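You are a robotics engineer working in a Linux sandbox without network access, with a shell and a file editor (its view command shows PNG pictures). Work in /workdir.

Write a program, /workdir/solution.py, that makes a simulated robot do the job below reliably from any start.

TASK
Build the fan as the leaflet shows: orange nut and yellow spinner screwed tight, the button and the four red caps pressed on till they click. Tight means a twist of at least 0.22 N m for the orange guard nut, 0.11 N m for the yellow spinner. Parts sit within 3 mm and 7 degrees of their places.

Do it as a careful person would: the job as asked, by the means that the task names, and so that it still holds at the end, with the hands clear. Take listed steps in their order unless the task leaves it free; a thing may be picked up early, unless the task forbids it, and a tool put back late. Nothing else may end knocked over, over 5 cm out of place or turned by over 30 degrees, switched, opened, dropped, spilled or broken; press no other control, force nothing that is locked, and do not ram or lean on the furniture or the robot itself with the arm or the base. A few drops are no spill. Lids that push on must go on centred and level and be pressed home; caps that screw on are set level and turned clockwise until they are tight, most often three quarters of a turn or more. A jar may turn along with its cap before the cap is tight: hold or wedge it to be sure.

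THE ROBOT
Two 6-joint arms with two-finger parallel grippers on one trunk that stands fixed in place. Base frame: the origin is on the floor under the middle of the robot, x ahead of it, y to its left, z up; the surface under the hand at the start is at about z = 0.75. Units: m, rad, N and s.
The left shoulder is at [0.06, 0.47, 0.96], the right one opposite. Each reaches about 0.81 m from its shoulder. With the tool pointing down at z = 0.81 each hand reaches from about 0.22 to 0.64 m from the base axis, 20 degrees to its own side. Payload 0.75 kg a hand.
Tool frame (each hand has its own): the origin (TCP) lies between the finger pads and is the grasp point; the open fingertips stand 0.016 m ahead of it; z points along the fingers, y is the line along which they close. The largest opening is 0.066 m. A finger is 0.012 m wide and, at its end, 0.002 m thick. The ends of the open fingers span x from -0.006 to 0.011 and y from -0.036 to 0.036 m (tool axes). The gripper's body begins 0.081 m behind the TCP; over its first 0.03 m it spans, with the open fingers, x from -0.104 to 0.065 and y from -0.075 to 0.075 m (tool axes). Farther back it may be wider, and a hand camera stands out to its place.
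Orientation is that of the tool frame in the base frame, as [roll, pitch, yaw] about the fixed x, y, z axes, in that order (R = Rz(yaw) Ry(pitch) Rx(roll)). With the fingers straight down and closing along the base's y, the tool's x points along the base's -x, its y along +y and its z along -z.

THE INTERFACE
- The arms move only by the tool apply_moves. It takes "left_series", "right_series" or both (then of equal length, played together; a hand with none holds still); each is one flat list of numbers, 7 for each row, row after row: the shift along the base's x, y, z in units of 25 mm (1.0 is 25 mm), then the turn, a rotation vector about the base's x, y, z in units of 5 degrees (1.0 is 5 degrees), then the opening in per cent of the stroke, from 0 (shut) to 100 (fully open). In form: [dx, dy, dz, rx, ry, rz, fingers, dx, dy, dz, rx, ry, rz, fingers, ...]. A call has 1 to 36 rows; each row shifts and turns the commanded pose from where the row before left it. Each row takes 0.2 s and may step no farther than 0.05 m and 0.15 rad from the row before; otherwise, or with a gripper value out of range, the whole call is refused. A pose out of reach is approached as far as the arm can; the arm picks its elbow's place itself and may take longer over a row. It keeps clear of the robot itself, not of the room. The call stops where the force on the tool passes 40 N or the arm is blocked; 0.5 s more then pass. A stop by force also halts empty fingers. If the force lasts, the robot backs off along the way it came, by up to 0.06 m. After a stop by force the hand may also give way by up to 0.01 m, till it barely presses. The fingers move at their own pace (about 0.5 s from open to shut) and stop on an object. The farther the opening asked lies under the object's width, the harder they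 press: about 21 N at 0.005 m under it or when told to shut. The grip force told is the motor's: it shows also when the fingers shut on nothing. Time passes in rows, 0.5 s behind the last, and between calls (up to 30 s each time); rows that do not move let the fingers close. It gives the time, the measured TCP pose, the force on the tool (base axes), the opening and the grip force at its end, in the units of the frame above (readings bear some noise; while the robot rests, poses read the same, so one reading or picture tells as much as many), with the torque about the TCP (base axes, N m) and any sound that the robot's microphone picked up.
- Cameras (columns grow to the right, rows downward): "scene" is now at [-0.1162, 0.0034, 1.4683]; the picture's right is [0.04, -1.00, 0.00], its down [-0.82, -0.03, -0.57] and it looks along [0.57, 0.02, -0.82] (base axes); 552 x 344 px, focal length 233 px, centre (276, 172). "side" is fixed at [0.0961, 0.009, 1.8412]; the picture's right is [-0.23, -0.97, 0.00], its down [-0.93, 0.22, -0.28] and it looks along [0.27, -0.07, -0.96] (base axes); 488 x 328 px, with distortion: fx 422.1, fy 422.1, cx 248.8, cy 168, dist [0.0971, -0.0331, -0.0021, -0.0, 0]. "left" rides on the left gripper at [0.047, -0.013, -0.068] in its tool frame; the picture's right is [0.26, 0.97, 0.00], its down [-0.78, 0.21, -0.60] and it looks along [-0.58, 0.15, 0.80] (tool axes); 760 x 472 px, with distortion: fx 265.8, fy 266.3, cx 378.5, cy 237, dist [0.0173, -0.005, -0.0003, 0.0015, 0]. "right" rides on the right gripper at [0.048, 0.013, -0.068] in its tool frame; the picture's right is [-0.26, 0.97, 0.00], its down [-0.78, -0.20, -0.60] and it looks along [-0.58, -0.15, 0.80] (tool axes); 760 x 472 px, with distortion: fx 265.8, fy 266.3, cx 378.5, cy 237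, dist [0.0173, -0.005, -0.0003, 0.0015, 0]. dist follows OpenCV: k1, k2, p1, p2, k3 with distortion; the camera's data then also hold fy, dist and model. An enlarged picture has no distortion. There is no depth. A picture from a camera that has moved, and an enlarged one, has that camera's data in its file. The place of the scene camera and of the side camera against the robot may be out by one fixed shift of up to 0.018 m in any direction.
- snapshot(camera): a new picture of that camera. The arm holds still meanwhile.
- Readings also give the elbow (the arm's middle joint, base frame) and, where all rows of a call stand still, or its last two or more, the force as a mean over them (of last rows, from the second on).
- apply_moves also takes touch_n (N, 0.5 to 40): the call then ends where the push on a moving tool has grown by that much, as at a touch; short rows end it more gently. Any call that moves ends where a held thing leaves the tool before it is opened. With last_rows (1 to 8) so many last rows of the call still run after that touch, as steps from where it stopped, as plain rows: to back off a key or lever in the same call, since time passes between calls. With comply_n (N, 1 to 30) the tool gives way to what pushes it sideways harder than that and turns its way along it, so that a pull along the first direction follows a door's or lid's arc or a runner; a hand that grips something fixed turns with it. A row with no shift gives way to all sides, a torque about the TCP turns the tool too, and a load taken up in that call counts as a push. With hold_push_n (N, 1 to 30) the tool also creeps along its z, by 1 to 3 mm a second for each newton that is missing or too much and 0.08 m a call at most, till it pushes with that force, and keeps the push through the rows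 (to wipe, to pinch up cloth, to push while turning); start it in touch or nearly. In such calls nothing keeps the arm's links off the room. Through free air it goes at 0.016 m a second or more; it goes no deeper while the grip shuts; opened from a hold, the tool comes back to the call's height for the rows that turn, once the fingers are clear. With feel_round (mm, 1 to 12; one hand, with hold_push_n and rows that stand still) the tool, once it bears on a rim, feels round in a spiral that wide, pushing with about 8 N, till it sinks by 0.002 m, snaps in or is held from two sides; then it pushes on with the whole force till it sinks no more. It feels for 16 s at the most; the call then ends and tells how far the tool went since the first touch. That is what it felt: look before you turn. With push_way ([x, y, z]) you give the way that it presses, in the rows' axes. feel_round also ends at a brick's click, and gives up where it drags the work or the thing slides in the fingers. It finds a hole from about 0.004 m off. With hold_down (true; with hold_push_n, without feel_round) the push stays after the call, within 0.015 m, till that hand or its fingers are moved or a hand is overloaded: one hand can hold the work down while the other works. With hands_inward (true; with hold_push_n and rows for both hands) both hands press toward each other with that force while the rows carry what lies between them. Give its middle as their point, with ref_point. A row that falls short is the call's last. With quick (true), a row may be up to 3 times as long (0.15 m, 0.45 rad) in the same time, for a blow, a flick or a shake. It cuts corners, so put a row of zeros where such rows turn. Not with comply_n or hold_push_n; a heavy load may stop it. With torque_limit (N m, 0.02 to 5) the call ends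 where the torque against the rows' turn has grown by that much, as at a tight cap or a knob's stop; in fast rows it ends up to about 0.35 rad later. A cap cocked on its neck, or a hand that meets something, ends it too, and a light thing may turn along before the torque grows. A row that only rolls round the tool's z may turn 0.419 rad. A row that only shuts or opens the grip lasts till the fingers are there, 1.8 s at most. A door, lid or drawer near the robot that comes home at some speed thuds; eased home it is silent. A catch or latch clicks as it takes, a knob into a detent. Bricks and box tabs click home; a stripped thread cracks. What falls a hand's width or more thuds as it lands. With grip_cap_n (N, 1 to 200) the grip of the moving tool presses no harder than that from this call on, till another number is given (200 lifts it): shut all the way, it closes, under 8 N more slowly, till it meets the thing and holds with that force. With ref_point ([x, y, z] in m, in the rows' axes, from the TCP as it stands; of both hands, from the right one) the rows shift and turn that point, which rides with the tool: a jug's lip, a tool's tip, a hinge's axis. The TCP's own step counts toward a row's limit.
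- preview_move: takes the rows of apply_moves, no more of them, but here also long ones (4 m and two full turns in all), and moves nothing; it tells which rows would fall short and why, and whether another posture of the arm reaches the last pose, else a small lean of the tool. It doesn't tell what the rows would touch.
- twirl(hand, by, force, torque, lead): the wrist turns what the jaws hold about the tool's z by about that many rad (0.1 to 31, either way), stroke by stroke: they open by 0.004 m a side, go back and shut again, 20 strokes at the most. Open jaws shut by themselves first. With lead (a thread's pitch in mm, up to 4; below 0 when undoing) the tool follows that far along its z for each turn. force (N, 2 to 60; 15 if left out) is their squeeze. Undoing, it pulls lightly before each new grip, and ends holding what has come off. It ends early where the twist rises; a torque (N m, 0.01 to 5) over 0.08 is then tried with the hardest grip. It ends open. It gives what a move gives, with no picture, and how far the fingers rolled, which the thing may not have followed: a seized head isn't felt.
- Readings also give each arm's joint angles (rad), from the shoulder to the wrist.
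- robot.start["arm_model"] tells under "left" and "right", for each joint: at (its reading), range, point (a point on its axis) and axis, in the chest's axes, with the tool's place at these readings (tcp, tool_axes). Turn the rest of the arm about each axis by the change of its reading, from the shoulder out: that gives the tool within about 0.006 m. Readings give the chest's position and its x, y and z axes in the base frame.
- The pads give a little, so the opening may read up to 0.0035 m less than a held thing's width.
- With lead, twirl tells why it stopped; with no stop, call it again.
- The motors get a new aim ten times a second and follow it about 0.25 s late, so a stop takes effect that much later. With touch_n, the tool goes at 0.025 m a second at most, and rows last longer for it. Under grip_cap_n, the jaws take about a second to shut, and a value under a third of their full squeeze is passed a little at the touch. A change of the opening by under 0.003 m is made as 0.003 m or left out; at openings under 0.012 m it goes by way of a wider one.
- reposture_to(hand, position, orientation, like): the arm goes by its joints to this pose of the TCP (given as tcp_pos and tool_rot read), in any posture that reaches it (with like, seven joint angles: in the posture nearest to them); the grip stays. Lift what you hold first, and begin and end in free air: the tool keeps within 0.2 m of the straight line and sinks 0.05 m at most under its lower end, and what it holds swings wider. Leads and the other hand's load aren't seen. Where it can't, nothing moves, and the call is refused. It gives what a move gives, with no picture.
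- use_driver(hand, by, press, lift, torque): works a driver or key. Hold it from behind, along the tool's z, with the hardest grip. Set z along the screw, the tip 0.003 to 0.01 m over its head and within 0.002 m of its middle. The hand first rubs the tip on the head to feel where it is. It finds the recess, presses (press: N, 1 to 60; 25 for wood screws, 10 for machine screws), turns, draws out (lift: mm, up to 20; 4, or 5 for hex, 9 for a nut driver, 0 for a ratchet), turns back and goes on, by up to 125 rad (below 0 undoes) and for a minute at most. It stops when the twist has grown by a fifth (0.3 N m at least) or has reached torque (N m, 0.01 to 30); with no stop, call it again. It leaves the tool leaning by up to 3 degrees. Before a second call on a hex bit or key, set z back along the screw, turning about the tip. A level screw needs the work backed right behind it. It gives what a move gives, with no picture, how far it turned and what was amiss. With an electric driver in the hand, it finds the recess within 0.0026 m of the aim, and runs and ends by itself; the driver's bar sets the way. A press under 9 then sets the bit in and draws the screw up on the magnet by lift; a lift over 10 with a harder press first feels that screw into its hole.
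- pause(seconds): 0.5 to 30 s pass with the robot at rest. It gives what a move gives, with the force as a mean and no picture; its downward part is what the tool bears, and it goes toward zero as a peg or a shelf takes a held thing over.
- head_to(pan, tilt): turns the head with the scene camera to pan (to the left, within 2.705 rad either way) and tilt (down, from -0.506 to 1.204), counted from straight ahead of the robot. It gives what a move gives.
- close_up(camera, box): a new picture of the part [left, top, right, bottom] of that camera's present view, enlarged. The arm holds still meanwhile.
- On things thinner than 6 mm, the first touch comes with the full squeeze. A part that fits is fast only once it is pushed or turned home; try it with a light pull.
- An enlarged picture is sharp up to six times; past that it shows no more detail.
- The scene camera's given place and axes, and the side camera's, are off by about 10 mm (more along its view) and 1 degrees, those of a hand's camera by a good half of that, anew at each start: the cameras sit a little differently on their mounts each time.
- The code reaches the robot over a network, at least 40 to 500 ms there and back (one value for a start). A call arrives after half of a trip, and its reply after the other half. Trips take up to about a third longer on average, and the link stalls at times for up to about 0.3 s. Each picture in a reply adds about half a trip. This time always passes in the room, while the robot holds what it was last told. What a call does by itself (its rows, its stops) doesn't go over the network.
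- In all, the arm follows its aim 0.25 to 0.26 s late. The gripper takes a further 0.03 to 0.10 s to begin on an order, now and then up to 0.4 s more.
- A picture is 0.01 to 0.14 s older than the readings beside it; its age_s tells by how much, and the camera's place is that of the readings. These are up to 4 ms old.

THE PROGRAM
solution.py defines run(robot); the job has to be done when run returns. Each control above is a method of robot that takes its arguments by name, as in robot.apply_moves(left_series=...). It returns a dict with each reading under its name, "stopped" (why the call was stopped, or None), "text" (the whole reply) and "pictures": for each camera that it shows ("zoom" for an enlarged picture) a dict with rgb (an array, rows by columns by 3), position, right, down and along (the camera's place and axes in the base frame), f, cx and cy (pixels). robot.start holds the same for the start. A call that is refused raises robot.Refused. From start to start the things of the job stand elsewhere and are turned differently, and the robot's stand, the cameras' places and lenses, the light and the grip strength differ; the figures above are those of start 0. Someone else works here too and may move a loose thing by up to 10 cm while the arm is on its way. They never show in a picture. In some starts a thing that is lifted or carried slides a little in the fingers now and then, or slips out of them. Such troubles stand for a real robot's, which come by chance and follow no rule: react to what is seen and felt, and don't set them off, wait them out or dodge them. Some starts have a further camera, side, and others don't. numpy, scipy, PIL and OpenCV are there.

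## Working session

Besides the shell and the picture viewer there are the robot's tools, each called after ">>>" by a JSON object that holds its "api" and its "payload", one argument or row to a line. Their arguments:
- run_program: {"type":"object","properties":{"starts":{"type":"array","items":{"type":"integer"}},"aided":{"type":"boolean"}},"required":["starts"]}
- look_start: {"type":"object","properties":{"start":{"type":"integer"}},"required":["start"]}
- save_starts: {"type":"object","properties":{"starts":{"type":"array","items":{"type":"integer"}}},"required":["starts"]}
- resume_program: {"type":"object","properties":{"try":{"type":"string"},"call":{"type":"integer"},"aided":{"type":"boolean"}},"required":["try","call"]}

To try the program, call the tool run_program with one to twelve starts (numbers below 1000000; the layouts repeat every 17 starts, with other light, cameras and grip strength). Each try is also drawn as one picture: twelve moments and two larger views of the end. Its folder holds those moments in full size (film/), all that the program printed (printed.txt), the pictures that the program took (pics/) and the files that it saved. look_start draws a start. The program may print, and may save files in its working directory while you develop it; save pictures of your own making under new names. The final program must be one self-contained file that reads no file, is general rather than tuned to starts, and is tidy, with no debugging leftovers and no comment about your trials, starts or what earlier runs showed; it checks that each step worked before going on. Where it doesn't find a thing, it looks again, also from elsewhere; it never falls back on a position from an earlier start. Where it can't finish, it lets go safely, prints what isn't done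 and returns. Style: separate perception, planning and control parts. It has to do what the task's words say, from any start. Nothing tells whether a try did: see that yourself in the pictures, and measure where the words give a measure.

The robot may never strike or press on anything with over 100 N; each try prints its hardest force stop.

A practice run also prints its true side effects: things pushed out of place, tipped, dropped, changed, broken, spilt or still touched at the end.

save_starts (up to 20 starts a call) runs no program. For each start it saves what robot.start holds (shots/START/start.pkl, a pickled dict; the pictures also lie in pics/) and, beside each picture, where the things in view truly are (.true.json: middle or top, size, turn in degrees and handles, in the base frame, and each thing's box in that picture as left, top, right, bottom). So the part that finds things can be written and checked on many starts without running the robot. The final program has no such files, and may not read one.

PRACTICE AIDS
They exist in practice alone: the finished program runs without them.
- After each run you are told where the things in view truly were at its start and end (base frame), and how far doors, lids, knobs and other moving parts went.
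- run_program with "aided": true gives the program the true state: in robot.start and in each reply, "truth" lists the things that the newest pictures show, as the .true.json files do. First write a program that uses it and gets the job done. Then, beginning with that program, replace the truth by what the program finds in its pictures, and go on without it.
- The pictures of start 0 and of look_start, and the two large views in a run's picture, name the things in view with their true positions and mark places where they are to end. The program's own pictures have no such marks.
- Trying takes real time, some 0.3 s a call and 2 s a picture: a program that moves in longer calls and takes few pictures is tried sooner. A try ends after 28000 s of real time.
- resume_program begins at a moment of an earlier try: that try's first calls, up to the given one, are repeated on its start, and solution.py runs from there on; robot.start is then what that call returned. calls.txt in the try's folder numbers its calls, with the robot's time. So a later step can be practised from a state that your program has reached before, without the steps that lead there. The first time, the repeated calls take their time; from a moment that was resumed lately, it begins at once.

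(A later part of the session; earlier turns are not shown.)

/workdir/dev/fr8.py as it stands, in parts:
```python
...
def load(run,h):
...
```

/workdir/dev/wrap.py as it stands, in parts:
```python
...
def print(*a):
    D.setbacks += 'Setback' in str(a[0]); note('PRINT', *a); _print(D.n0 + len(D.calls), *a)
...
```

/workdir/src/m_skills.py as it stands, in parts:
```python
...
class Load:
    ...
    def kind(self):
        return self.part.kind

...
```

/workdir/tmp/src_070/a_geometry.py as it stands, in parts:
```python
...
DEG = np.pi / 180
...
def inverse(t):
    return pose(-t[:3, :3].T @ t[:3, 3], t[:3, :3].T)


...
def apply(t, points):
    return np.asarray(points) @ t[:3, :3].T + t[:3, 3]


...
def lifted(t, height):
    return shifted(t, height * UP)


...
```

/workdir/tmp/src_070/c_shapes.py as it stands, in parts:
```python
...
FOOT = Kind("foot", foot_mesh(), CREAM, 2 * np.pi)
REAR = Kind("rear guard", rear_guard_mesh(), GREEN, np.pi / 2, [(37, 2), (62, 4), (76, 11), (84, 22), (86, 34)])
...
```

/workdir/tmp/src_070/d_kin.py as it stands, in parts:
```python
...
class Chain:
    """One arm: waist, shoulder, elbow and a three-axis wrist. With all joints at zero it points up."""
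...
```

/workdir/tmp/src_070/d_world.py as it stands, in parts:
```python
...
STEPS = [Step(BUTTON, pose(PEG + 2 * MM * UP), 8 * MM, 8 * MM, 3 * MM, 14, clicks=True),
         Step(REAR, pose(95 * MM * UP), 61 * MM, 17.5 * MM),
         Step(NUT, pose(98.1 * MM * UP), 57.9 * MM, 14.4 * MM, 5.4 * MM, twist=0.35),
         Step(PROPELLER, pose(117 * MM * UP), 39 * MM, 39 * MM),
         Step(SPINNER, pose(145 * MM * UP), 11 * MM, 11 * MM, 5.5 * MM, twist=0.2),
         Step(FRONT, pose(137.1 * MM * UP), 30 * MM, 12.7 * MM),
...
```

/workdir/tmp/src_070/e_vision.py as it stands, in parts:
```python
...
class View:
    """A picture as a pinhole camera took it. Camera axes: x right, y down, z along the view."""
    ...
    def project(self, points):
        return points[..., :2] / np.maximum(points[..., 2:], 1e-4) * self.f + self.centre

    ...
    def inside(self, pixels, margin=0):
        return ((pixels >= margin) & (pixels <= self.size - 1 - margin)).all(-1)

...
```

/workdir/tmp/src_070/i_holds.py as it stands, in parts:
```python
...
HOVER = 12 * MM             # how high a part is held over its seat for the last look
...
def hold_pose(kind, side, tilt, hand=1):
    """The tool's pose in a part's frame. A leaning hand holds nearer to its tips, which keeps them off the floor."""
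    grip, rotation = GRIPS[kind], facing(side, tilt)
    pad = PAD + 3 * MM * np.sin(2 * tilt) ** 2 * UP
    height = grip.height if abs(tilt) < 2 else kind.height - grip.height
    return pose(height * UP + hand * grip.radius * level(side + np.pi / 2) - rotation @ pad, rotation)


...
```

```bash
cd /workdir; cat dev/wrap.py; cat dev/plan3.py; cat src/d_world.py
```

```text
# ---------------------------------------------------------------- development wrapper
import pickle, sys, time, base64, zlib, traceback, re
np.set_printoptions(precision=1, suppress=True, linewidth=200)
KINDS = {k.name: k for k in (FOOT, REAR, FRONT, PROPELLER, NUT, SPINNER, BUTTON, CAP)}
TRUE_NAMES = {'foot': 'fan foot with motor', 'rear guard': 'rear guard', 'front guard': 'front guard', 'propeller': 'blue propeller',
              'nut': 'orange guard nut', 'spinner': 'yellow spinner', 'button': 'black push button', 'cap': 'red guard cap'}
RESUME = @RESUME@
STOP = @STOP@
class D:
    calls = []; shots = []; states = []; lines = []; pics = 0; job = None; truth = []; n0 = 0; depth = 0; t0 = time.time(); setbacks = 0
_print = print
def note(*a):
    D.lines.append('%4d %s' % (D.n0 + len(D.calls), '  ' * D.depth + ' '.join(str(x) for x in a)))
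def print(*a):
    D.setbacks += 'Setback' in str(a[0]); note('PRINT', *a); _print(D.n0 + len(D.calls), *a)
def dump_world(w):
    if w is None: return None
    return dict(board=w.board, foot=w.foot.place, loose=[(p.kind.name, p.place) for p in w.loose], fitted=[(STEPS.index(s), p.place) for s, p in w.fitted.items()])
def load_world(d):
    return World(d['board'], Part(FOOT, squared(d['foot'])), [Part(KINDS[n], squared(p)) for n, p in d['loose']], {STEPS[i]: Part(STEPS[i].kind, squared(p)) for i, p in d['fitted']})
def dump_lens(l): return l and dict(told=l.told, errors=l.errors.copy(), gains=l.gains)
def dump_job(j):
    return dict(call=D.n0 + len(D.calls), world=dump_world(j.world), scene=dump_lens(j.scene), station=j.station, surveyed=j.surveyed,
                pending=j.pending and STEPS.index(j.pending), fast=j.fastened, strokes=j.strokes, start=D.start,
                load=j.load and dict(side=j.load.arm.side, kind=j.load.kind.name, held=j.load.held, hold=j.load.plan.hold),
                arms={s: dict(lens=dump_lens(a.lens), aim=a.aim, aim_known=a.aim_known, lead=a.lead, sag=a.sag, fingers=a.fingers) for s, a in j.arms.items()},
                readings={k: v for k, v in j.link.readings.items() if k not in ('pictures', 'truth', 'text')})
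def load_job(robot, d):
    j = Job.__new__(Job); j.link = Link(robot); j.link.readings = d['readings']; j.arms = {}
    for s, v in d['arms'].items():
        a = j.arms[s] = Arm.__new__(Arm); a.link, a.side, a.chain = j.link, s, Chain(d['start'], s)
        a.lens = Lens(v['lens']['told'], a.chain); a.lens.errors[:], a.lens.gains = v['lens']['errors'], v['lens']['gains']
        for k in ('aim', 'aim_known', 'lead', 'sag', 'fingers'): setattr(a, k, v[k])
    j.chains = {s: a.chain for s, a in j.arms.items()}
    j.scene = Lens(d['scene']['told']); j.scene.errors, j.scene.gains = d['scene']['errors'], d['scene']['gains']
    j.world = d['world'] and load_world(d['world']); j.station, j.surveyed = d['station'], d['surveyed']; j.pending = None if d.get('pending') is None else STEPS[d['pending']]; j.fastened = int(d.get('fast') or 0); j.strokes = d.get('strokes', 0)
    if d['load']:
        l = d['load']; p = Part(KINDS[l['kind']], j.arms[l['side']].tool @ l['held']); j.load = Load(j.arms[l['side']], p, l['held'], Transfer(0, l['side'], p, l.get('hold')))
    return j
def patch(owner, name):
    def deco(f):
        old = owner[name] if isinstance(owner, dict) else getattr(owner, name)
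        new = lambda *a, **k: f(old, *a, **k)
        if isinstance(owner, dict): owner[name] = new
        else: setattr(owner, name, new)
    return deco
G = globals()
@patch(Link, 'call')
def _(old, s, name, **k):
    try: r = old(s, name, **k)
    except Setback as e:
        note('REFUSED', name, e); raise
    D.calls.append((name, k, {a: b for a, b in r.items() if a not in ('pictures',)}))
    D.pics += len(r.get('pictures') or {})
    if r.get('truth') is not None and name in ('snapshot',): D.truth = r['truth']
    if r.get('stopped') or r.get('heard'): note('REPLY', re.sub('stopped in row|the commanded pose.*', '', str(r.get('stopped'))), r.get('heard'))
    return r
def versus(kind, place):
    best = None
    for t in D.truth:
        if t['name'] == TRUE_NAMES.get(kind.name):
            c = middle_of(kind, place) if kind is not FOOT else apply(place, [.0293, 0, .078])
            e = (c - t['centre']) * 1e3
            if best is None or length(e) < length(best[0]): best = e, t
    return '' if best is None else 'err %s tilt %s' % (best[0], best[1].get('tilt')) + (' yaw %s' % best[1].get('yaw') if kind in (REAR, FRONT) else '')
def show(kind, p): return '%s %s tilt %.1f yaw %.1f %s' % (kind.name, p[:3, 3] * 1e3, tilt_of(p) / DEG, heading(p[:3, 0]) / DEG, versus(kind, p))
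D.quiet = False
@patch(G, 'measure')
def _(old, shot, kind, guess, *a, **k):
    f = old(shot, kind, guess, *a, **k)
    if not D.quiet: note('. %.2f/%d' % (f.share, f.count), show(kind, f.place), 'moved', difference(f.place, guess) * [1e3, 1e3, 1e3, 57.3, 57.3, 57.3])
    return f
@patch(G, 'settle_small')
def _(old, shot, kind, *a):
    q, D.quiet = D.quiet, True; f = old(shot, kind, *a); D.quiet = q
    note('.s %.2f/%d' % (f.share, f.count), show(kind, f.place)); return f
@patch(G, 'hole_contrast')
def _(old, *a):
    r = old(*a); note('.hole %.2f' % r); return r
@patch(G, 'sight_fingers')
def _(old, *a):
    r = old(*a); note('.fingers', r and '%.2f/%d' % (r.fit.share, r.fit.count)); return r
@patch(Crew, 'shoot')
def _(old, s, camera, lens, subjects=(), opening=None):
    first = D.pics; shot = old(s, camera, lens, subjects, opening)
    note('shot', len(D.shots), camera, len(shot.views))
    D.shots.append(dict(camera=camera, first=first, count=len(shot.views), opening=opening, state=dump_job(s), stack=[f.name for f in traceback.extract_stack() if f.name not in ('_', '<lambda>')][-5:]))
    return shot
def brief(x):
    if isinstance(x, Transfer):
        return 'no plan' if not x.part else '%s %s tilt %.0f cost %.1f %s' % (x.side, show(x.part.kind, x.part.place), angle_between(x.hold[:3, 2], -UP) / DEG * np.sign(-x.hold[2, 0] + 1e-9), x.cost,
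            'step %d' % STEPS.index(x.step) if x.step else 'to %s' % (x.spot[:3, 3] * 1e3))
    if isinstance(x, Step): return x.kind.name
    if isinstance(x, Arm): return x.side
    if isinstance(x, Part): return x.kind.name
    if isinstance(x, (float, np.floating)): return '%.4f' % x
    if isinstance(x, np.ndarray): return str(x[:3, 3] * 1e3) if x.shape == (4, 4) else str(x * 1e3) if x.size < 7 else ''
    if isinstance(x, (tuple,)): return ' '.join(map(brief, x))
    return '' if isinstance(x, (Shot, list, World, dict)) else str(x)
def trace(owner, name, after=None):
    @patch(owner, name)
    def _(old, s, *a, **k):
        note(name, *map(brief, a)); D.depth += 1; t = time.process_time()
        try: r = old(s, *a, **k)
        finally: D.depth -= 1
        if r is not None or after: note(' ->', brief(r), after(s, *a) if after else '', '(%.0fs)' % (time.process_time() - t) if time.process_time() - t > 3 else '')
        return r
for n in 'grasp take set_down drag bring_home insert height_on_seat centre_over screw_on push_on let_go sight_seat recover put_back next_transfer try_viewpoint'.split(): trace(Job, n)
trace(Job, 'watch_load', lambda s, *a: 'held %s %s o %.1f' % (s.load.held[:3, 3] * 1e3, s.load.held[:3, 2] / DEG, s.load.arm.opening * 1e3))
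trace(Job, 'survey', lambda s: '\n      '.join([''] + [show(p.kind, p.place) for p in s.world.parts] + ['board %s %.1f' % (s.world.board[:3, 3] * 1e3, heading(s.world.board[:3, 0]) / DEG)]))
trace(Job, 'calibrate_arm', lambda s, a, *_: '%s %s scene %s' % (a.lens.errors[:3] * 1e3, a.lens.errors[3:] / DEG, s.scene.errors[:6] * [1e3, 1e3, 1e3, 57, 57, 57]))
for n in ('tighten',): trace(Job, n, lambda s, a, *_: 'twist %.2f q6 %.2f' % (a.twist, a.angles[5]))
@patch(Arm, 'push')
def _(old, s, *a, **k):
    before = s.tool; old(s, *a, **k); t = s.link.readings['text']; note('push', *a, k, 'moved', difference(s.tool, before) * [1e3, 1e3, 1e3, 57, 57, 57], 'F', np.array(s.reading('ft_force')), re.findall('first touch: (.*)', t))
trace(G, 'plan_station')
@patch(Arm, 'creep')
def _(old, s, target, point=np.zeros(3), *a, **k):
    r = old(s, target, point, *a, **k); note('creep left %.1f miss %s turn %s F %s' % (r * 1e3, s.miss(target, point) * 1e3, difference(target, s.tool)[3:] / DEG, np.array(s.reading('ft_force')))); return r
@patch(Arm, 'shut')
def _(old, s, *a):
    before = s.tool; old(s, *a); note('shut %.1f moved %s' % (s.opening * 1e3, (s.tool - before)[:3, 3] * 1e3))
class Halt(BaseException): pass
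@patch(Job, 'act')
def _(old, s):
    D.states.append(dump_job(s)); note('=== act', len(D.states) - 1, 'cpu %.0f wall %.0f' % (time.process_time(), time.time() - D.t0)); save()
    if STOP and eval(STOP): raise Halt
    return old(s)
@patch(Job, '__init__')
def _(old, s, robot):
    if RESUME:
        d = pickle.loads(zlib.decompress(base64.b64decode(RESUME))); D.start, D.n0 = d['start'], d['call']; s.__dict__ = load_job(robot, d).__dict__; s.begin = lambda: None
    else:
        D.start = {k: robot.start[k] for k in ('arm_model', 'chest position', 'chest axes')}; old(s, robot)
    D.job = s
def save():
    open('trace.txt', 'w').write('\n'.join(D.lines) + '\n')
    pickle.dump(dict(n0=D.n0, calls=D.calls, shots=D.shots, states=D.states), open('log.pkl', 'wb'))
_run = run
def run(robot):
    try: _run(robot)
    except Halt: _print('halted')
    except Exception: note(traceback.format_exc()); _print(traceback.format_exc()[-700:])
    finally:
        note('end cpu %.0f wall %.0f' % (time.process_time(), time.time() - D.t0)); save(); _print('calls', len(D.calls), 'cpu %.0f wall %.0f' % (time.process_time(), time.time() - D.t0))
"""plan3.py K... : estimate against rehearsed cost for all likely stations"""
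__name__='x'
exec(open('/workdir/dev/plan1.py').read())
for k in map(int,sys.argv[1:]):
    rng=np.random.default_rng(k); W=world_of(k,rng); st=pickle.load(open(f'shots/{k}/start.pkl','rb')); ch={h:Chain(st,h) for h in ('left','right')}
    t=time.time(); ls=likely_stations(ch,W); t1=time.time()-t; out=[]
    for e,S in ls:
        if np.isfinite(e): out.append('(%.0f,%.0f) %.1f/%.1f'%(-W.beyond_board(S[:3,3])*1e3,S[1,3]*1e3,e,rehearse(ch,W,S,100)))
    print(k,'%.0f+%.0fs'%(t1,time.time()-t-t1),' '.join(out),flush=True)

# ======================================================================================
# The leaflet's steps, and what is known of the work place
# ======================================================================================


@dataclass(eq=False)
class Step:
    """One part to be fitted. The heights are those of its underside above its home."""
    kind: Kind
    home: np.ndarray        # its pose in the foot's frame
    over: float             # where it is clear of everything below it
    entry: float            # where it meets what it goes on
    rest: float = 0.0       # where it comes to rest unless it is pressed or screwed on
    push: float = 4.0       # the force to set it on with
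    twist: float = 0.0      # the torque to tighten it with, with a margin over what the task asks
    clicks: bool = False


STEPS = [Step(BUTTON, pose(PEG + 2 * MM * UP), 8 * MM, 8 * MM, 3 * MM, 14, clicks=True),
         Step(REAR, pose(95 * MM * UP), 61 * MM, 17.5 * MM),
         Step(NUT, pose(98.1 * MM * UP), 57.9 * MM, 14.4 * MM, 5.4 * MM, twist=0.35),
         Step(PROPELLER, pose(117 * MM * UP), 39 * MM, 39 * MM),
         Step(SPINNER, pose(145 * MM * UP), 11 * MM, 11 * MM, 5.5 * MM, twist=0.2),
         Step(FRONT, pose(137.1 * MM * UP), 30 * MM, 12.7 * MM),
         *(Step(CAP, lifted(on_pin_circle(angle), 141 * MM), 8.8 * MM, 8.8 * MM, 3 * MM, 10, clicks=True)
           for angle in PIN_ANGLES)]


@dataclass(eq=False)
class Part:
    kind: Kind
    place: np.ndarray
    inspected: bool = False     # whether a hand's camera has seen how it rests


@dataclass
class World:
    board: np.ndarray
    foot: Part
    loose: list                                     # the parts that lie about; one in a hand is not among them
    fitted: dict = field(default_factory=dict)      # the part on the fan for each step, in the order of fitting

    @property
    def fan(self):
        return [self.foot, *self.fitted.values()]

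    @property
    def parts(self):
        return self.fan + self.loose

    @property
    def steps_left(self):
        return [step for step in STEPS if step not in self.fitted]

    def on_fan(self, kind):
        return next((part for part in self.fan if part.kind is kind), None)

    def steps_for(self, kind):
        """The steps that a part may be used for: the one whose turn it is, else all that are left of its kind."""
        left = self.steps_left
        return left[:1] if left[0].kind is kind else [step for step in left if step.kind is kind]

    def seat(self, step):
        """A step's home in the base frame. The rear guard has play, so what goes on its pins is reckoned from it."""
        if step.kind in (FRONT, CAP):
            return self.on_fan(REAR).place @ inverse(STEPS[1].home) @ step.home
        return self.foot.place @ step.home

    def cloud(self):
        return np.vstack([apply(part.place, part.kind.cloud) for part in self.parts])

    def forget(self, part):
        self.loose = [other for other in self.loose if other is not part]

    def fit(self, part, step):
        self.forget(part)
        self.fitted[step] = part

    def centre_under_guard(self):
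        """Reckons the foot from the rear guard on it, which shows far better."""
        guard = self.on_fan(REAR)
        place = guard.place
        self.move_fan(place @ inverse(self.seat(STEPS[1])))
        guard.place = place

    def move_fan(self, motion):
        for part in self.fan:
            part.place = squared(motion @ part.place)

    def beyond_board(self, points):
        """How far points lie outside the board's edge; negative on the board."""
        return (np.abs(apply(inverse(self.board), points)[..., :2]) - BOARD_HALF).max(-1)

    def floor(self, points):
        return np.where(self.beyond_board(points) < 0, BOARD_TOP, TABLE_TOP)

    def is_astray(self, part):
        """Whether a loose part rests on another one."""
        leans = part.kind not in SMALL and tilt_of(part.place) > 8 * DEG
        return leans or apply(part.place, part.kind.mesh.points)[:, 2].min() > BOARD_TOP + 5 * MM

    def copy(self):
        return World(self.board, replace(self.foot), [replace(part) for part in self.loose],
                     {step: replace(part) for step, part in self.fitted.items()})

    def without(self, *parts):
        return World(self.board, self.foot, [part for part in self.loose if part not in parts], self.fitted)

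    def with_foot_at(self, place):
        """The world with the fan at another place."""
        world = self.copy()
        world.move_fan(place @ inverse(self.foot.place))
        return replace(world, loose=self.loose)

    def up_to(self, step):
        """The world without a fitted step's part."""
        return World(self.board, self.foot, self.loose, {s: part for s, part in self.fitted.items() if s is not step})

    def before(self, step, foot_place):
        """The world as it will be when a step's turn has come, with the foot at a given place."""
        earlier = STEPS[:STEPS.index(step)]
        loose = [part for part in self.loose if part.kind is step.kind or all(part.kind is not s.kind for s in earlier)]
        return World(self.board, Part(FOOT, foot_place), loose, {s: Part(s.kind, foot_place @ s.home) for s in earlier})
```

```bash
cd /workdir; cat dev/plan1.py; sed -n 1,115p src/d_kin.py; sed -n 1,75p src/e_vision.py
```

```text
exec(open('/workdir/dev/off.py').read())
NAMES={'rear guard':(REAR,0),'front guard':(FRONT,0),'blue propeller':(PROPELLER,0),'black push button':(BUTTON,0),'orange guard nut':(NUT,0),'yellow spinner':(SPINNER,0),'red guard cap':(CAP,0)}
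def world_of(k,rng):
    T={}
    for j in (k+34,k+17,k):
        for n,v in truth(j).items():
            if len(v)>=len(T.get(n,[])): T[n]=v
    c,a=shaft(T['fan foot with motor'][0]); b=T['fan parts board'][0]['centre']
    W=World(pose([b[0],b[1],BOARD_TOP]),Part(FOOT,pose([c[0],c[1],BOARD_TOP],rot_z(a))),[])
    for n,(kind,_) in NAMES.items():
        for t in T[n]:
            p=np.array([*t['centre'][:2],0.]); p[2]=W.floor(p); P=pose(p,rot_z((t['yaw'] or 0)*DEG if kind.period else 0))
            if kind is CAP and t['centre'][2]<.7585: P=pose(p,rot_z(rng.uniform(0,6.3)))@resting_pose(CAP,np.pi/2)
            W.loose.append(Part(kind,P))
    return W
def desc(p,ch):
    T=p.part.place@p.hold
    return '%s:%s t%.0f c%.1f'%(p.part.kind.name[:5],p.side[0],angle_between(p.hold[:3,2],-UP)/DEG*np.sign(-p.hold[2,0]+1e-9),p.cost)+('' if p.spot is None else '->(%.0f,%.0f)%s'%(*(p.spot[:2,3]*1e3),'L' if tilt_of(p.spot)>1 else ''))
def dry(k,seed=0):
    rng=np.random.default_rng(seed+k); W=world_of(k,rng); st=pickle.load(open(f'shots/{k}/start.pkl','rb')); ch={h:Chain(st,h) for h in ('left','right')}; out=[]
    S=plan_station(ch,W); d=difference(S,W.foot.place); out.append('S(%.0f,%.0f d%.0f a%.0f L%.0f R%.0f)'%(*(S[:2,3]*1e3),length(d[:3])*1e3,d[5]/DEG,*[length((S[:3,3]-c.shoulder)[:2])*1e3 for c in ch.values()]))
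    for _ in range(25):
        if not W.steps_left: break
        p=plan_next(ch,W,S)
        if not p.part: out.append('FAIL '+W.steps_left[0].kind.name); break
        out.append(desc(p,ch))
        if p.step: p.part.place=W.seat(p.step); W.fit(p.part,p.step)
        elif p.part in W.fan: W.move_fan(p.spot@inverse(p.part.place))
        else: p.part.place=settled(p.part.kind,p.spot)
    return out
if __name__=='__main__':
    for k in map(int,sys.argv[1:]):
        t=time.time(); o=dry(k); print(k,'%.0fs'%(time.time()-t),' '.join(o),flush=True)
# ======================================================================================
# Kinematics
# ======================================================================================

DOWN = np.diag([-1.0, 1.0, -1.0])
DECK_EDGE = np.array([0.151, 0.813])        # x and z of the front edge of the deck on which the arms stand
# Balls around the hand that the robot keeps off its deck: x, y and z in the tool frame, and the radius.
HAND_BALLS = np.array([(0, 35, 16, 40), (0, -35, 16, 40), (0, 70, -70, 38), (0, -70, -70, 38), (60, 0, -70, 36),
                       (-80, 0, -100, 57), (0, 0, -170, 66)]) * MM


def facing(yaw, tilt=0.0):
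    """A tool rotation: fingers down and leaning by tilt towards the heading yaw, closing across it."""
    return rot_z(yaw) @ rot_y(-tilt) @ DOWN


def deck_room(tools):
    """How far the hand keeps from the deck at a tool pose, or at each of an array of them."""
    centres = tools[..., ::2, :3] @ HAND_BALLS[:, :3].T + tools[..., ::2, 3:]
    return (np.linalg.norm(np.maximum(centres - DECK_EDGE[:, None], 0), axis=-2) - HAND_BALLS[:, 3]).min(-1)


class Chain:
    """One arm: waist, shoulder, elbow and a three-axis wrist. With all joints at zero it points up."""
    MOVING = [0, 1, 3, 4, 5, 6]

    def __init__(self, start, side):
        model = start["arm_model"][side]
        chest = pose(start["chest position"], np.array(start["chest axes"]).T)
        _, self.shoulder, elbow, _, wrist, _ = apply(chest, np.array(model["point"])[self.MOVING])
        self.errors = np.zeros(6)       # true less read joint angles
        self.failed = []                # tool poses that the arm has failed to get to
        self.limits = np.array(model["range"])[self.MOVING]
        self.upper, self.fore = length(elbow - self.shoulder), length(wrist - elbow)
        self.hand = length(apply(chest, model["tcp"]) - wrist)
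        out = level(heading(wrist - self.shoulder))
        self.crank = np.arctan2((elbow - self.shoulder) @ out, elbow[2] - self.shoulder[2]) - model["at"][1]
        self.first_tool = chest @ pose(model["tcp"], Rotation.from_matrix(np.array(model["tool_axes"]).T).as_matrix())
        axes = np.array(model["axis"])[self.MOVING] @ chest[:3, :3].T
        self.signs = np.sign(np.sum(axes * self.jacobian(self.solve(self.first_tool))[3:].T, 1))

    def joints(self, q):
        """The places of the elbow and the wrist, for joint angles or for an array of sets of them."""
        waist = rot_z(q[..., 0])
        elbow = self.shoulder + self.upper * (waist @ rot_y(q[..., 1] + self.crank))[..., 2]
        return elbow, elbow + self.fore * (waist @ rot_y(q[..., 1] + q[..., 2]))[..., 2]

    def forward(self, q):
        rotation = rot_z(q[..., 0]) @ rot_y(q[..., 1] + q[..., 2]) @ rot_z(q[..., 3]) @ rot_y(q[..., 4]) @ rot_z(q[..., 5])
        return pose(self.joints(q)[1] + self.hand * rotation[..., 2], rotation)

    def jacobian(self, q, point=np.zeros(3)):
        """How each joint shifts a point that rides with the tool, and turns the tool."""
        elbow, wrist = self.joints(q)
        tool, forearm = self.forward(q), rot_z(q[0]) @ rot_y(q[1] + q[2]) @ rot_z(q[3])
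        across = level(q[0] + np.pi / 2)
        axes = np.array([UP, across, across, forearm[:, 2], forearm[:, 1], tool[:3, 2]])
        levers = apply(tool, point) - np.array([self.shoulder, self.shoulder, elbow, wrist, wrist, wrist])
        return np.vstack([np.cross(axes, levers).T, axes.T])

    def lever(self, q):
        """How far out from the shoulder the arm's weight hangs."""
        return (np.mean(self.joints(q), 0) - self.shoulder) @ level(q[0])

    def sag(self, q):
        """How far each joint's aim lies from it under the arm's weight."""
        return np.array([0, -58 * self.lever(q), -11, 0, 0, 0]) * 1e-3

    def slack(self, q):
        """How far friction lets each joint trail its aim."""
        return np.array([4.5, 3 + 30 * abs(self.lever(q)), 6, 3.5, 3, 5]) * 1e-3

    def to_wrist(self, tools):
        return tools[..., :3, 3] - self.hand * tools[..., :3, 2] - self.shoulder

    def spare(self, tools):
        """How much farther the arm could stretch than a tool pose, or each of an array of them, asks."""
        return self.upper + self.fore - np.linalg.norm(self.to_wrist(tools), axis=-1)

    def solve(self, tools):
        """The joint angles for tool poses, elbow up; a pose out of reach gives the stretched arm."""
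        x, y, z = np.moveaxis(self.to_wrist(tools), -1, 0)
        waist = np.arctan2(y, x)
        bend = np.arccos(np.clip((x * x + y * y + z * z - self.upper ** 2 - self.fore ** 2)
                                 / (2 * self.upper * self.fore), -1, 1))
        lean = (np.arctan2(np.hypot(x, y), z)
                - np.arctan2(self.fore * np.sin(bend), self.upper + self.fore * np.cos(bend)))
        cw, sw, cp, sp = np.cos(waist), np.sin(waist), np.cos(lean + bend), np.sin(lean + bend)
        forearm = np.stack([cw * cp, sw * cp, -sp, -sw, cw, 0 * cw, cw * sp, sw * sp, cp], -1)
        w = forearm.reshape(*waist.shape, 3, 3) @ tools[..., :3, :3]
        return np.stack([waist, lean - self.crank, bend + self.crank, np.arctan2(w[..., 1, 2], w[..., 0, 2]),
                         np.arccos(np.clip(w[..., 2, 2], -1, 1)), np.arctan2(w[..., 2, 1], -w[..., 2, 0])], -1)

    def strain(self, tools):
        """A cost for tool poses that grows towards the arm's limits and is infinite beyond them."""
        q, spare, room = self.solve(tools) - self.errors, self.spare(tools), np.array(deck_room(tools))
        near = (room > 0) & (room < 60 * MM) & (spare > 0)
        room[near] = deck_room(self.forward(q[near]))       # the robot goes by its readings
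        play = np.minimum(q - self.limits[:, 0], self.limits[:, 1] - q).min(-1)
        within = (play > 0.05) & (spare > 8 * MM) & (room > 12 * MM) & (q[..., 4] > 0.3) & (np.abs(q[..., 3]) < 2.4)
        cost = (1.5 * shortfall(spare, 40 * MM) ** 2 + 2 * shortfall(play, 0.25) ** 2 + shortfall(room, 30 * MM)
                + 4 * shortfall(q[..., 4], 0.8) ** 2 + 0.35 * q[..., 3] ** 2 + 0.03 * q[..., 5] ** 2)
        for failed in self.failed:
            cost = cost + 10 * shortfall(np.linalg.norm((tools - failed) * [0.1, 0.1, 0.1, 1], axis=(-2, -1)), 70 * MM)
        return np.where(within, cost, np.inf)

    def confined(self, q):
        """Joint angles, kept within the joints' ranges."""
        return np.clip(q - self.errors, self.limits[:, 0] + 0.04, self.limits[:, 1] - 0.04) + self.errors

    def drawn_in(self, tool, spare=12 * MM):
        """A tool pose, brought towards the shoulder as far as the reach asks."""
        while self.spare(tool) < spare and length(self.to_wrist(tool)[:2]) > 0.1:
            tool = shifted(tool, -3 * MM * level(heading(self.to_wrist(tool))))
        return tool
# ======================================================================================
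# Perception: pictures, paints and the fitting of shapes to edges
# ======================================================================================

MAT_COLOUR = np.array([85.0, 95.0, 103.0])
RIBBED = (ORANGE, YELLOW)       # the paints of the parts that have fine ribs, which their shapes leave out


class View:
    """A picture as a pinhole camera took it. Camera axes: x right, y down, z along the view."""

    def __init__(self, picture, gains=1.0):
        self.f, self.centre = picture["f"], np.array([picture["cx"], picture["cy"]]) - 0.5
        rgb = picture["rgb"]
        if "dist" in picture:
            lens = np.array([[self.f, 0, self.centre[0]], [0, picture["fy"], self.centre[1]], [0, 0, 1]])
            pinhole = lens.copy()
            pinhole[1, 1] = self.f
            maps = cv2.initUndistortRectifyMap(lens, np.asarray(picture["dist"], float), None, pinhole,
                                               rgb.shape[1::-1], cv2.CV_32F)
            rgb = cv2.remap(rgb, *maps, cv2.INTER_CUBIC, borderMode=cv2.BORDER_REPLICATE)
        self.rgb = (rgb * gains).astype(np.float32)
        self.size = np.array(rgb.shape[1::-1])
        axes = np.stack([picture["right"], picture["down"], picture["along"]], 1)
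        self.told = pose(picture["position"], Rotation.from_matrix(axes).as_matrix())

    def project(self, points):
        return points[..., :2] / np.maximum(points[..., 2:], 1e-4) * self.f + self.centre

    def rays(self, pixels):
        flat = (np.asarray(pixels, float) - self.centre) / self.f
        return np.concatenate([flat, np.ones_like(flat[..., :1])], -1)

    def inside(self, pixels, margin=0):
        return ((pixels >= margin) & (pixels <= self.size - 1 - margin)).all(-1)

    def box_around(self, points):
        """The box, shaped like the picture, that holds these points; no smaller than is worth enlarging."""
        pixels = self.project(points)
        low, high = pixels.min(0), pixels.max(0)
        half = np.clip(((high - low) / self.size).max(), 1 / 6, 0.99) * self.size / 2
        middle = np.clip((low + high) / 2, half, self.size - half)
        return [int(x) for x in (*(middle - half), *(middle + half))]

    def colours(self, pixels):
        """The colours at a two-dimensional array of pixels."""
        return cv2.remap(self.rgb, pixels.astype(np.float32), None, cv2.INTER_LINEAR,
                         borderMode=cv2.BORDER_REPLICATE)


def likeness(rgb, paint):
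    """How much white-balanced colours look like a paint, from 0 to 1."""
    logs = np.log(rgb + 10)
    u, v = logs[..., 0] - logs[..., 1], logs[..., 2] - logs[..., 1]
    if paint == GREEN:
        score = np.minimum((-u - 0.08) / 0.35, (0.04 - v) / 0.2)
    elif paint == BLUE:
        score = np.minimum((-u - 0.18) / 0.3, (v + 0.08) / 0.12)
    elif paint == RED:
        score = np.minimum((u - 0.28) / 0.4, (v + 0.6) / 0.25)
    elif paint == ORANGE:
        score = np.minimum((u - 0.3) / 0.17, (-v - 0.35) / 0.3)
    elif paint == YELLOW:
        score = np.minimum((-v - 0.45) / 0.35, (0.48 - u) / 0.12)
    elif paint == WOOD:
        score = np.minimum((u - 0.08) / 0.12, (-v - 0.15) / 0.15)
    elif paint == CREAM:
        light = rgb.mean(-1)
        score = np.maximum((light - 110) / 60, np.minimum((u - v + 0.1) / 0.18, (light - 40) / 30))
        score = np.minimum(score, (0.36 - np.hypot(u - 0.03, v + 0.05)) / 0.12)
    else:
        score = np.minimum((92 - rgb.max(-1)) / 45, (0.45 - np.hypot(u, v)) / 0.2)
    return np.clip(score, 0, 1)
```

```bash
cd /workdir; cat > tmp/vis.py <<'E'
__name__='x'
exec(open('/workdir/dev/plan1.py').read())
st=pickle.load(open('shots/0/start.pkl','rb'))
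for side in ('left','right'):
    v=View(st['pictures'][side]); ch=Chain(st,side)
    mount=inverse(ch.first_tool)@v.told
    print(side, mount[:3,3], v.size, v.f)
    for step in STEPS[1:2]+STEPS[3:4]+STEPS[5:6]:
      for hand in ((1,-1) if step.kind is REAR else (1,)):
        for tilt in (-42,-33,-22,0,15,22,28,33,38,42):
            o=[]
            for h in (step.over+HOVER+.022, step.entry+HOVER):
                tool=lifted(step.home,h)@hold_pose(step.kind,0,tilt*DEG,hand)
                cam=inverse(tool@mount)
                px=v.project(apply(cam,np.array([[0,0,.095],[0,0,.156]])))
                cl=FOOT.cloud if step.kind is REAR else apply(STEPS[1].home,REAR.cloud)
                fr=v.inside(v.project(apply(cam,cl))).mean()
                o.append('%s %s %.2f'%(px[0].round(),px[1].round(),fr))
            print(' ',step.kind.name,hand,tilt,*o,sep='  ')
E
python tmp/vis.py; sed -n 75,135p src/e_vision.py | head -5; cat dev/off.py
```

```text
left [ 0.048 -0.013 -0.067] [760 472] 265.8
   rear guard  1  -42  [245. 212.] [211. 194.] 1.00  [207. 192.] [118. 145.] 1.00
   rear guard  1  -33  [251. 186.] [215. 175.] 1.00  [211. 174.] [117. 144.] 1.00
   rear guard  1  -22  [256. 155.] [217. 151.] 1.00  [213. 151.] [115. 142.] 1.00
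   rear guard  1  0  [259.  83.] [216.  99.] 0.95  [211. 100.] [110. 138.] 0.93
   rear guard  1  15  [257.  21.] [210.  57.] 0.59  [205.  60.] [111. 133.] 0.70
   rear guard  1  22  [254. -14.] [206.  35.] 0.38  [201.  40.] [111. 131.] 0.57
   rear guard  1  28  [250. -47.] [201.  16.] 0.22  [196.  22.] [112. 129.] 0.46
   rear guard  1  33  [245. -79.] [195.  -2.] 0.13  [191.   5.] [112. 128.] 0.37
   rear guard  1  38  [ 238. -115.] [189. -20.] 0.07  [184. -12.] [112. 127.] 0.28
   rear guard  1  42  [ 231. -149.] [182. -35.] 0.02  [178. -26.] [112. 126.] 0.21
   rear guard  -1  -42  [447. 254.] [487. 253.] 1.00  [491. 253.] [578. 251.] 1.00
   rear guard  -1  -33  [452. 232.] [491. 237.] 1.00  [495. 238.] [579. 251.] 1.00
   rear guard  -1  -22  [460. 205.] [497. 218.] 1.00  [501. 220.] [581. 250.] 1.00
   rear guard  -1  0  [485. 147.] [517. 180.] 1.00  [521. 183.] [586. 249.] 1.00
   rear guard  -1  15  [510. 101.] [537. 152.] 0.92  [539. 156.] [587. 246.] 0.95
   rear guard  -1  22  [525.  78.] [548. 138.] 0.80  [550. 144.] [587. 244.] 0.90
   rear guard  -1  28  [541.  56.] [558. 127.] 0.64  [560. 133.] [587. 242.] 0.85
   rear guard  -1  33  [556.  36.] [568. 118.] 0.50  [569. 125.] [587. 241.] 0.78
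   rear guard  -1  38  [573.  15.] [579. 108.] 0.37  [580. 116.] [588. 241.] 0.70
   rear guard  -1  42  [590.  -3.] [589. 101.] 0.27  [589. 109.] [588. 240.] 0.64
   propeller  1  -42  [353. 233.] [362. 224.] 1.00  [356. 230.] [367. 218.] 1.00
   propeller  1  -33  [358. 210.] [365. 208.] 1.00  [360. 210.] [370. 207.] 1.00
   propeller  1  -22  [365. 182.] [370. 189.] 1.00  [366. 184.] [373. 194.] 0.98
   propeller  1  0  [380. 121.] [380. 150.] 0.83  [380. 129.] [380. 166.] 0.82
   propeller  1  15  [392.  71.] [388. 120.] 0.68  [391.  86.] [386. 146.] 0.70
   propeller  1  22  [400.  45.] [393. 106.] 0.62  [397.  64.] [389. 137.] 0.66
   propeller  1  28  [406.  20.] [396.  94.] 0.57  [403.  43.] [391. 129.] 0.61
   propeller  1  33  [413.  -3.] [400.  83.] 0.53  [409.  25.] [394. 123.] 0.58
   propeller  1  38  [420. -27.] [403.  73.] 0.49  [415.   5.] [396. 117.] 0.55
   propeller  1  42  [427. -49.] [406.  65.] 0.45  [420. -11.] [397. 113.] 0.53
   front guard  1  -42  [350. 237.] [356. 230.] 1.00  [354. 233.] [363. 223.] 1.00
   front guard  1  -33  [356. 211.] [361. 210.] 1.00  [358. 210.] [366. 208.] 1.00
   front guard  1  -22  [363. 179.] [366. 184.] 1.00  [365. 182.] [370. 190.] 1.00
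   front guard  1  0  [379. 109.] [380. 130.] 0.85  [380. 121.] [380. 151.] 0.83
   front guard  1  15  [394.  50.] [391.  87.] 0.65  [392.  72.] [388. 122.] 0.68
   front guard  1  22  [403.  18.] [397.  65.] 0.56  [399.  46.] [392. 108.] 0.62
   front guard  1  28  [411. -13.] [403.  45.] 0.50  [406.  22.] [396.  96.] 0.57
   front guard  1  33  [419. -43.] [408.  27.] 0.44  [413.  -1.] [399.  86.] 0.53
   front guard  1  38  [428. -77.] [414.   8.] 0.38  [420. -25.] [403.  76.] 0.50
   front guard  1  42  [ 437. -108.] [419.  -9.] 0.33  [426. -46.] [405.  68.] 0.46
right [ 0.047  0.013 -0.068] [760 472] 265.8
   rear guard  1  -42  [309. 253.] [269. 252.] 1.00  [265. 252.] [179. 249.] 1.00
   rear guard  1  -33  [304. 231.] [266. 236.] 1.00  [262. 237.] [178. 248.] 1.00
   rear guard  1  -22  [296. 204.] [259. 217.] 1.00  [255. 219.] [175. 248.] 1.00
   rear guard  1  0  [271. 146.] [239. 178.] 1.00  [236. 182.] [171. 247.] 1.00
   rear guard  1  15  [246. 100.] [219. 150.] 0.92  [217. 155.] [170. 243.] 0.95
   rear guard  1  22  [231.  77.] [209. 137.] 0.79  [206. 142.] [169. 242.] 0.90
   rear guard  1  28  [216.  55.] [198. 125.] 0.64  [196. 132.] [169. 240.] 0.84
   rear guard  1  33  [201.  35.] [188. 116.] 0.50  [187. 123.] [169. 239.] 0.78
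   rear guard  1  38  [183.  14.] [177. 107.] 0.36  [177. 114.] [169. 239.] 0.70
   rear guard  1  42  [167.  -4.] [167.  99.] 0.26  [168. 108.] [168. 238.] 0.63
   rear guard  -1  -42  [511. 211.] [545. 192.] 1.00  [549. 190.] [637. 143.] 1.00
   rear guard  -1  -33  [505. 186.] [541. 173.] 1.00  [545. 172.] [638. 141.] 1.00
   rear guard  -1  -22  [500. 154.] [539. 150.] 1.00  [543. 149.] [641. 139.] 1.00
   rear guard  -1  0  [497.  82.] [540.  97.] 0.95  [545.  99.] [645. 135.] 0.93
   rear guard  -1  15  [499.  20.] [546.  55.] 0.59  [550.  59.] [645. 131.] 0.69
   rear guard  -1  22  [502. -15.] [550.  34.] 0.38  [555.  38.] [644. 128.] 0.56
   rear guard  -1  28  [506. -48.] [555.  14.] 0.22  [560.  20.] [643. 127.] 0.45
   rear guard  -1  33  [511. -80.] [560.  -3.] 0.13  [565.   4.] [643. 125.] 0.36
   rear guard  -1  38  [ 518. -116.] [567. -22.] 0.07  [571. -13.] [643. 124.] 0.28
   rear guard  -1  42  [ 524. -150.] [573. -37.] 0.02  [578. -28.] [644. 123.] 0.21
   propeller  1  -42  [403. 232.] [394. 222.] 1.00  [400. 229.] [389. 216.] 1.00
   propeller  1  -33  [398. 209.] [391. 207.] 1.00  [396. 209.] [386. 205.] 1.00
   propeller  1  -22  [391. 181.] [386. 188.] 1.00  [390. 183.] [383. 192.] 0.98
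   propeller  1  0  [377. 119.] [376. 148.] 0.83  [376. 128.] [376. 164.] 0.82
   propeller  1  15  [364.  70.] [368. 119.] 0.68  [365.  85.] [370. 144.] 0.70
   propeller  1  22  [357.  43.] [364. 104.] 0.62  [359.  62.] [367. 135.] 0.65
   propeller  1  28  [350.  19.] [360.  92.] 0.57  [353.  42.] [365. 127.] 0.61
   propeller  1  33  [343.  -4.] [357.  81.] 0.53  [348.  23.] [363. 121.] 0.58
   propeller  1  38  [336. -29.] [353.  71.] 0.49  [342.   4.] [360. 115.] 0.55
   propeller  1  42  [330. -51.] [350.  63.] 0.45  [336. -13.] [359. 111.] 0.52
   front guard  1  -42  [406. 236.] [400. 229.] 1.00  [402. 232.] [394. 222.] 1.00
   front guard  1  -33  [400. 210.] [396. 208.] 1.00  [398. 209.] [390. 207.] 1.00
   front guard  1  -22  [393. 179.] [390. 183.] 1.00  [391. 181.] [386. 188.] 1.00
   front guard  1  0  [377. 108.] [376. 129.] 0.85  [377. 120.] [376. 149.] 0.83
   front guard  1  15  [362.  50.] [365.  86.] 0.65  [364.  71.] [368. 120.] 0.68
   front guard  1  22  [354.  17.] [359.  64.] 0.56  [357.  45.] [364. 106.] 0.62
   front guard  1  28  [345. -14.] [353.  43.] 0.49  [350.  20.] [360.  94.] 0.57
   front guard  1  33  [337. -44.] [348.  25.] 0.44  [344.  -2.] [357.  84.] 0.53
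   front guard  1  38  [328. -78.] [342.   6.] 0.37  [337. -26.] [354.  74.] 0.49
   front guard  1  42  [ 319. -109.] [337. -10.] 0.32  [330. -48.] [351.  66.] 0.45

def first_hits(rays, bodies):
    """The depth and paint of what each ray meets first among (mesh, pose in the camera) bodies."""
    depth, paint = np.full(len(rays), np.inf), np.full(len(rays), BACKDROP)
    rays32 = rays.astype(np.float32)
import re,sys,pickle,glob,json,os,time
for f in sorted(glob.glob('/workdir/src/[a-z]_*.py')):
    exec(compile(open(f).read(),f,'exec'))
np.set_printoptions(precision=3,suppress=True,linewidth=200)
def draw(view,items,scale=1):
    im=np.clip(view.rgb,0,255).astype(np.uint8)[:,:,::-1].copy()
    im=cv2.resize(im,None,fx=scale,fy=scale,interpolation=cv2.INTER_CUBIC)
    for px,col in items:
        for p in px:
            if np.abs(p).max()<5000: cv2.circle(im,tuple(np.round(((p+.5)*scale-.5)*16).astype(int).tolist()),14,col,-1,cv2.LINE_AA,4)
    return im
def montage(ims,cols,out='/workdir/tmp/m.png',scale=1):
    ims=[cv2.resize(i,None,fx=scale,fy=scale,interpolation=cv2.INTER_AREA) for i in ims]
    H=max(i.shape[0] for i in ims); W=max(i.shape[1] for i in ims); rows=(len(ims)+cols-1)//cols
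    M=np.zeros((rows*H,cols*W,3),np.uint8)
    for k,i in enumerate(ims): M[k//cols*H:k//cols*H+i.shape[0],k%cols*W:k%cols*W+i.shape[1]]=i
    cv2.imwrite(out,M)
def load_views(run,gains):
    st,log=pickle.load(open(run+'/log.pkl','rb')); out=[]; last=st; 
    for n,k,r in log:
        if n=='snapshot': out.append(dict(cam=k['camera'],read=last,views=[View(r['pictures'][k['camera']],gains[k['camera']])]))
        elif n=='close_up' and out: out[-1]['views'].append(View(r['pictures']['zoom'],gains[k['camera']]))
        else: last=r
    return st,out
def mat_gains(st,B):
    G={}
    for c in ('left','right','scene'):
        v=View(st['pictures'][c]); g=np.mgrid[-.13:.13:30j,-.37:.37:70j].reshape(2,-1).T
        px=v.project(apply(inverse(v.told),np.c_[g+B[:2],np.full(len(g),.757)])); px=px[v.inside(px)]
        col=v.colours(px[None])[0]; col=col[col.mean(1)>55]; G[c]=MAT_COLOUR/np.median(col,0)
    return G

def truth(k):
    T={}
    for f in sorted(glob.glob(f'/workdir/shots/{k}/pics/*.true.json')):
        D={}
        for t in json.load(open(f))['things']: D.setdefault(t['name'],[]).append(t)
        for n in D:
            if len(D[n])>len(T.get(n,[])): T[n]=D[n]
    return T
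def shaft(t):
    a=(t['yaw']-90)*DEG; return np.array(t['centre'])-level(a)*0.0293,a
```

```bash
cd /workdir; for r in 063_start25 065_start39 065_start42 068_start56 069_start59 072_start73 072_start76 072_start77; do echo == $r; grep -A14 "bring_home rear" runs/$r/trace.txt | grep -E "foot|held|PRINT" | head -5 | cut -c1-190; done
```

```text
== 063_start25
 262 PRINT Setback: the rear guard does not show in the hand.
 299      ->  held [26.4 80.4 54.4] [-31.6   4.9 -47.5] o 2.8 
 299   . 0.90/123 foot [477.  -98.  755.8] tilt 0.6 yaw 141.6 err [ 7.9 -3.7 -1. ] tilt 0 moved [ 0.2  1.1 -1.2  0.6 -0.1  0.3]
== 065_start39
 298      ->  held [24.1 79.6 52.4] [-31.2   6.6 -47.6] o 3.4 
 298   . 0.90/77 foot [ 459.9 -104.9  756.1] tilt 0.7 yaw -159.7 err [ 4.8 -4.7 -0.3] tilt 1 moved [-0.6 -0.1 -0.9  0.5 -0.5 -0.2]
== 065_start42
 290      ->  held [20.4 80.3 52.1] [-26.8   6.  -50.3] o 3.2 
 290   . 0.85/152 foot [476.6 -83.9 756. ] tilt 0.6 yaw 139.2 err [ 8.2 -2.5 -0.9] tilt 0 moved [ 0.3  0.  -1.   0.6 -0.2  0.6]
== 068_start56
 286      ->  held [23.2 80.7 53. ] [-31.1   5.8 -47.8] o 3.2 
 286   . 0.65/71 foot [ 462.5 -104.   756.6] tilt 0.8 yaw -157.0 err [ 3.7 -4.2 -0.8] tilt 1 moved [-0.8 -0.2 -0.4  0.5 -0.6 -0.1]
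== 069_start59
 295      ->  held [23.8 80.2 53.2] [-30.8   5.8 -48. ] o 3.4 
 295   . 0.79/124 foot [467.6 -96.  756.2] tilt 0.7 yaw 145.6 err [ 6.9 -3.2 -0.8] tilt 0 moved [-0.   0.4 -0.8  0.6 -0.4  0.6]
== 072_start73
 282      ->  held [23.7 80.2 54. ] [-31.4   5.7 -47.6] o 3.2 
 282   . 0.80/79 foot [ 461.2 -103.3  756.4] tilt 0.9 yaw -158.5 err [ 3.9 -5.4 -0.1] tilt 1 moved [-0.2 -0.7 -0.6  0.3 -0.8 -0.1]
== 072_start76
 276      ->  held [26.7 80.8 51.7] [-34.8   5.2 -45.2] o 3.2 
 276   . 0.80/130 foot [ 481.3 -106.9  755.6] tilt 0.5 yaw 148.5 err [ 9.8 -2.8 -1.5] tilt 0 moved [-0.3  0.8 -1.4  0.2 -0.4 -0. ]
== 072_start77
 180      ->  held [ 27.1 -83.9  44.8] [-31.   -2.1 -48.1] o 4.4 
 180   . 0.75/6 foot [ 441.3 -112.1  757. ] tilt 0.2 yaw 161.6 err [-2.7 -4.  -0.1] tilt 0 moved [-0.5 -0.3 -0.   0.1 -0.2 -0.1]
 180   . 0.16/9 foot [ 564.4 -149.4  756.6] tilt 0.1 yaw 6.6 err [177.5 -47.2  -0.4] tilt 0 moved [-2.5  2.4 -0.4  0.1  0.   6.8]
 180   . 0.75/6 foot [ 441.3 -112.1  757. ] tilt 0.2 yaw 161.6 err [-2.7 -4.  -0.1] tilt 0 moved [-0.5 -0.3 -0.   0.1 -0.2 -0.1]
 180 PRINT Setback: the fan is not where it was.
```

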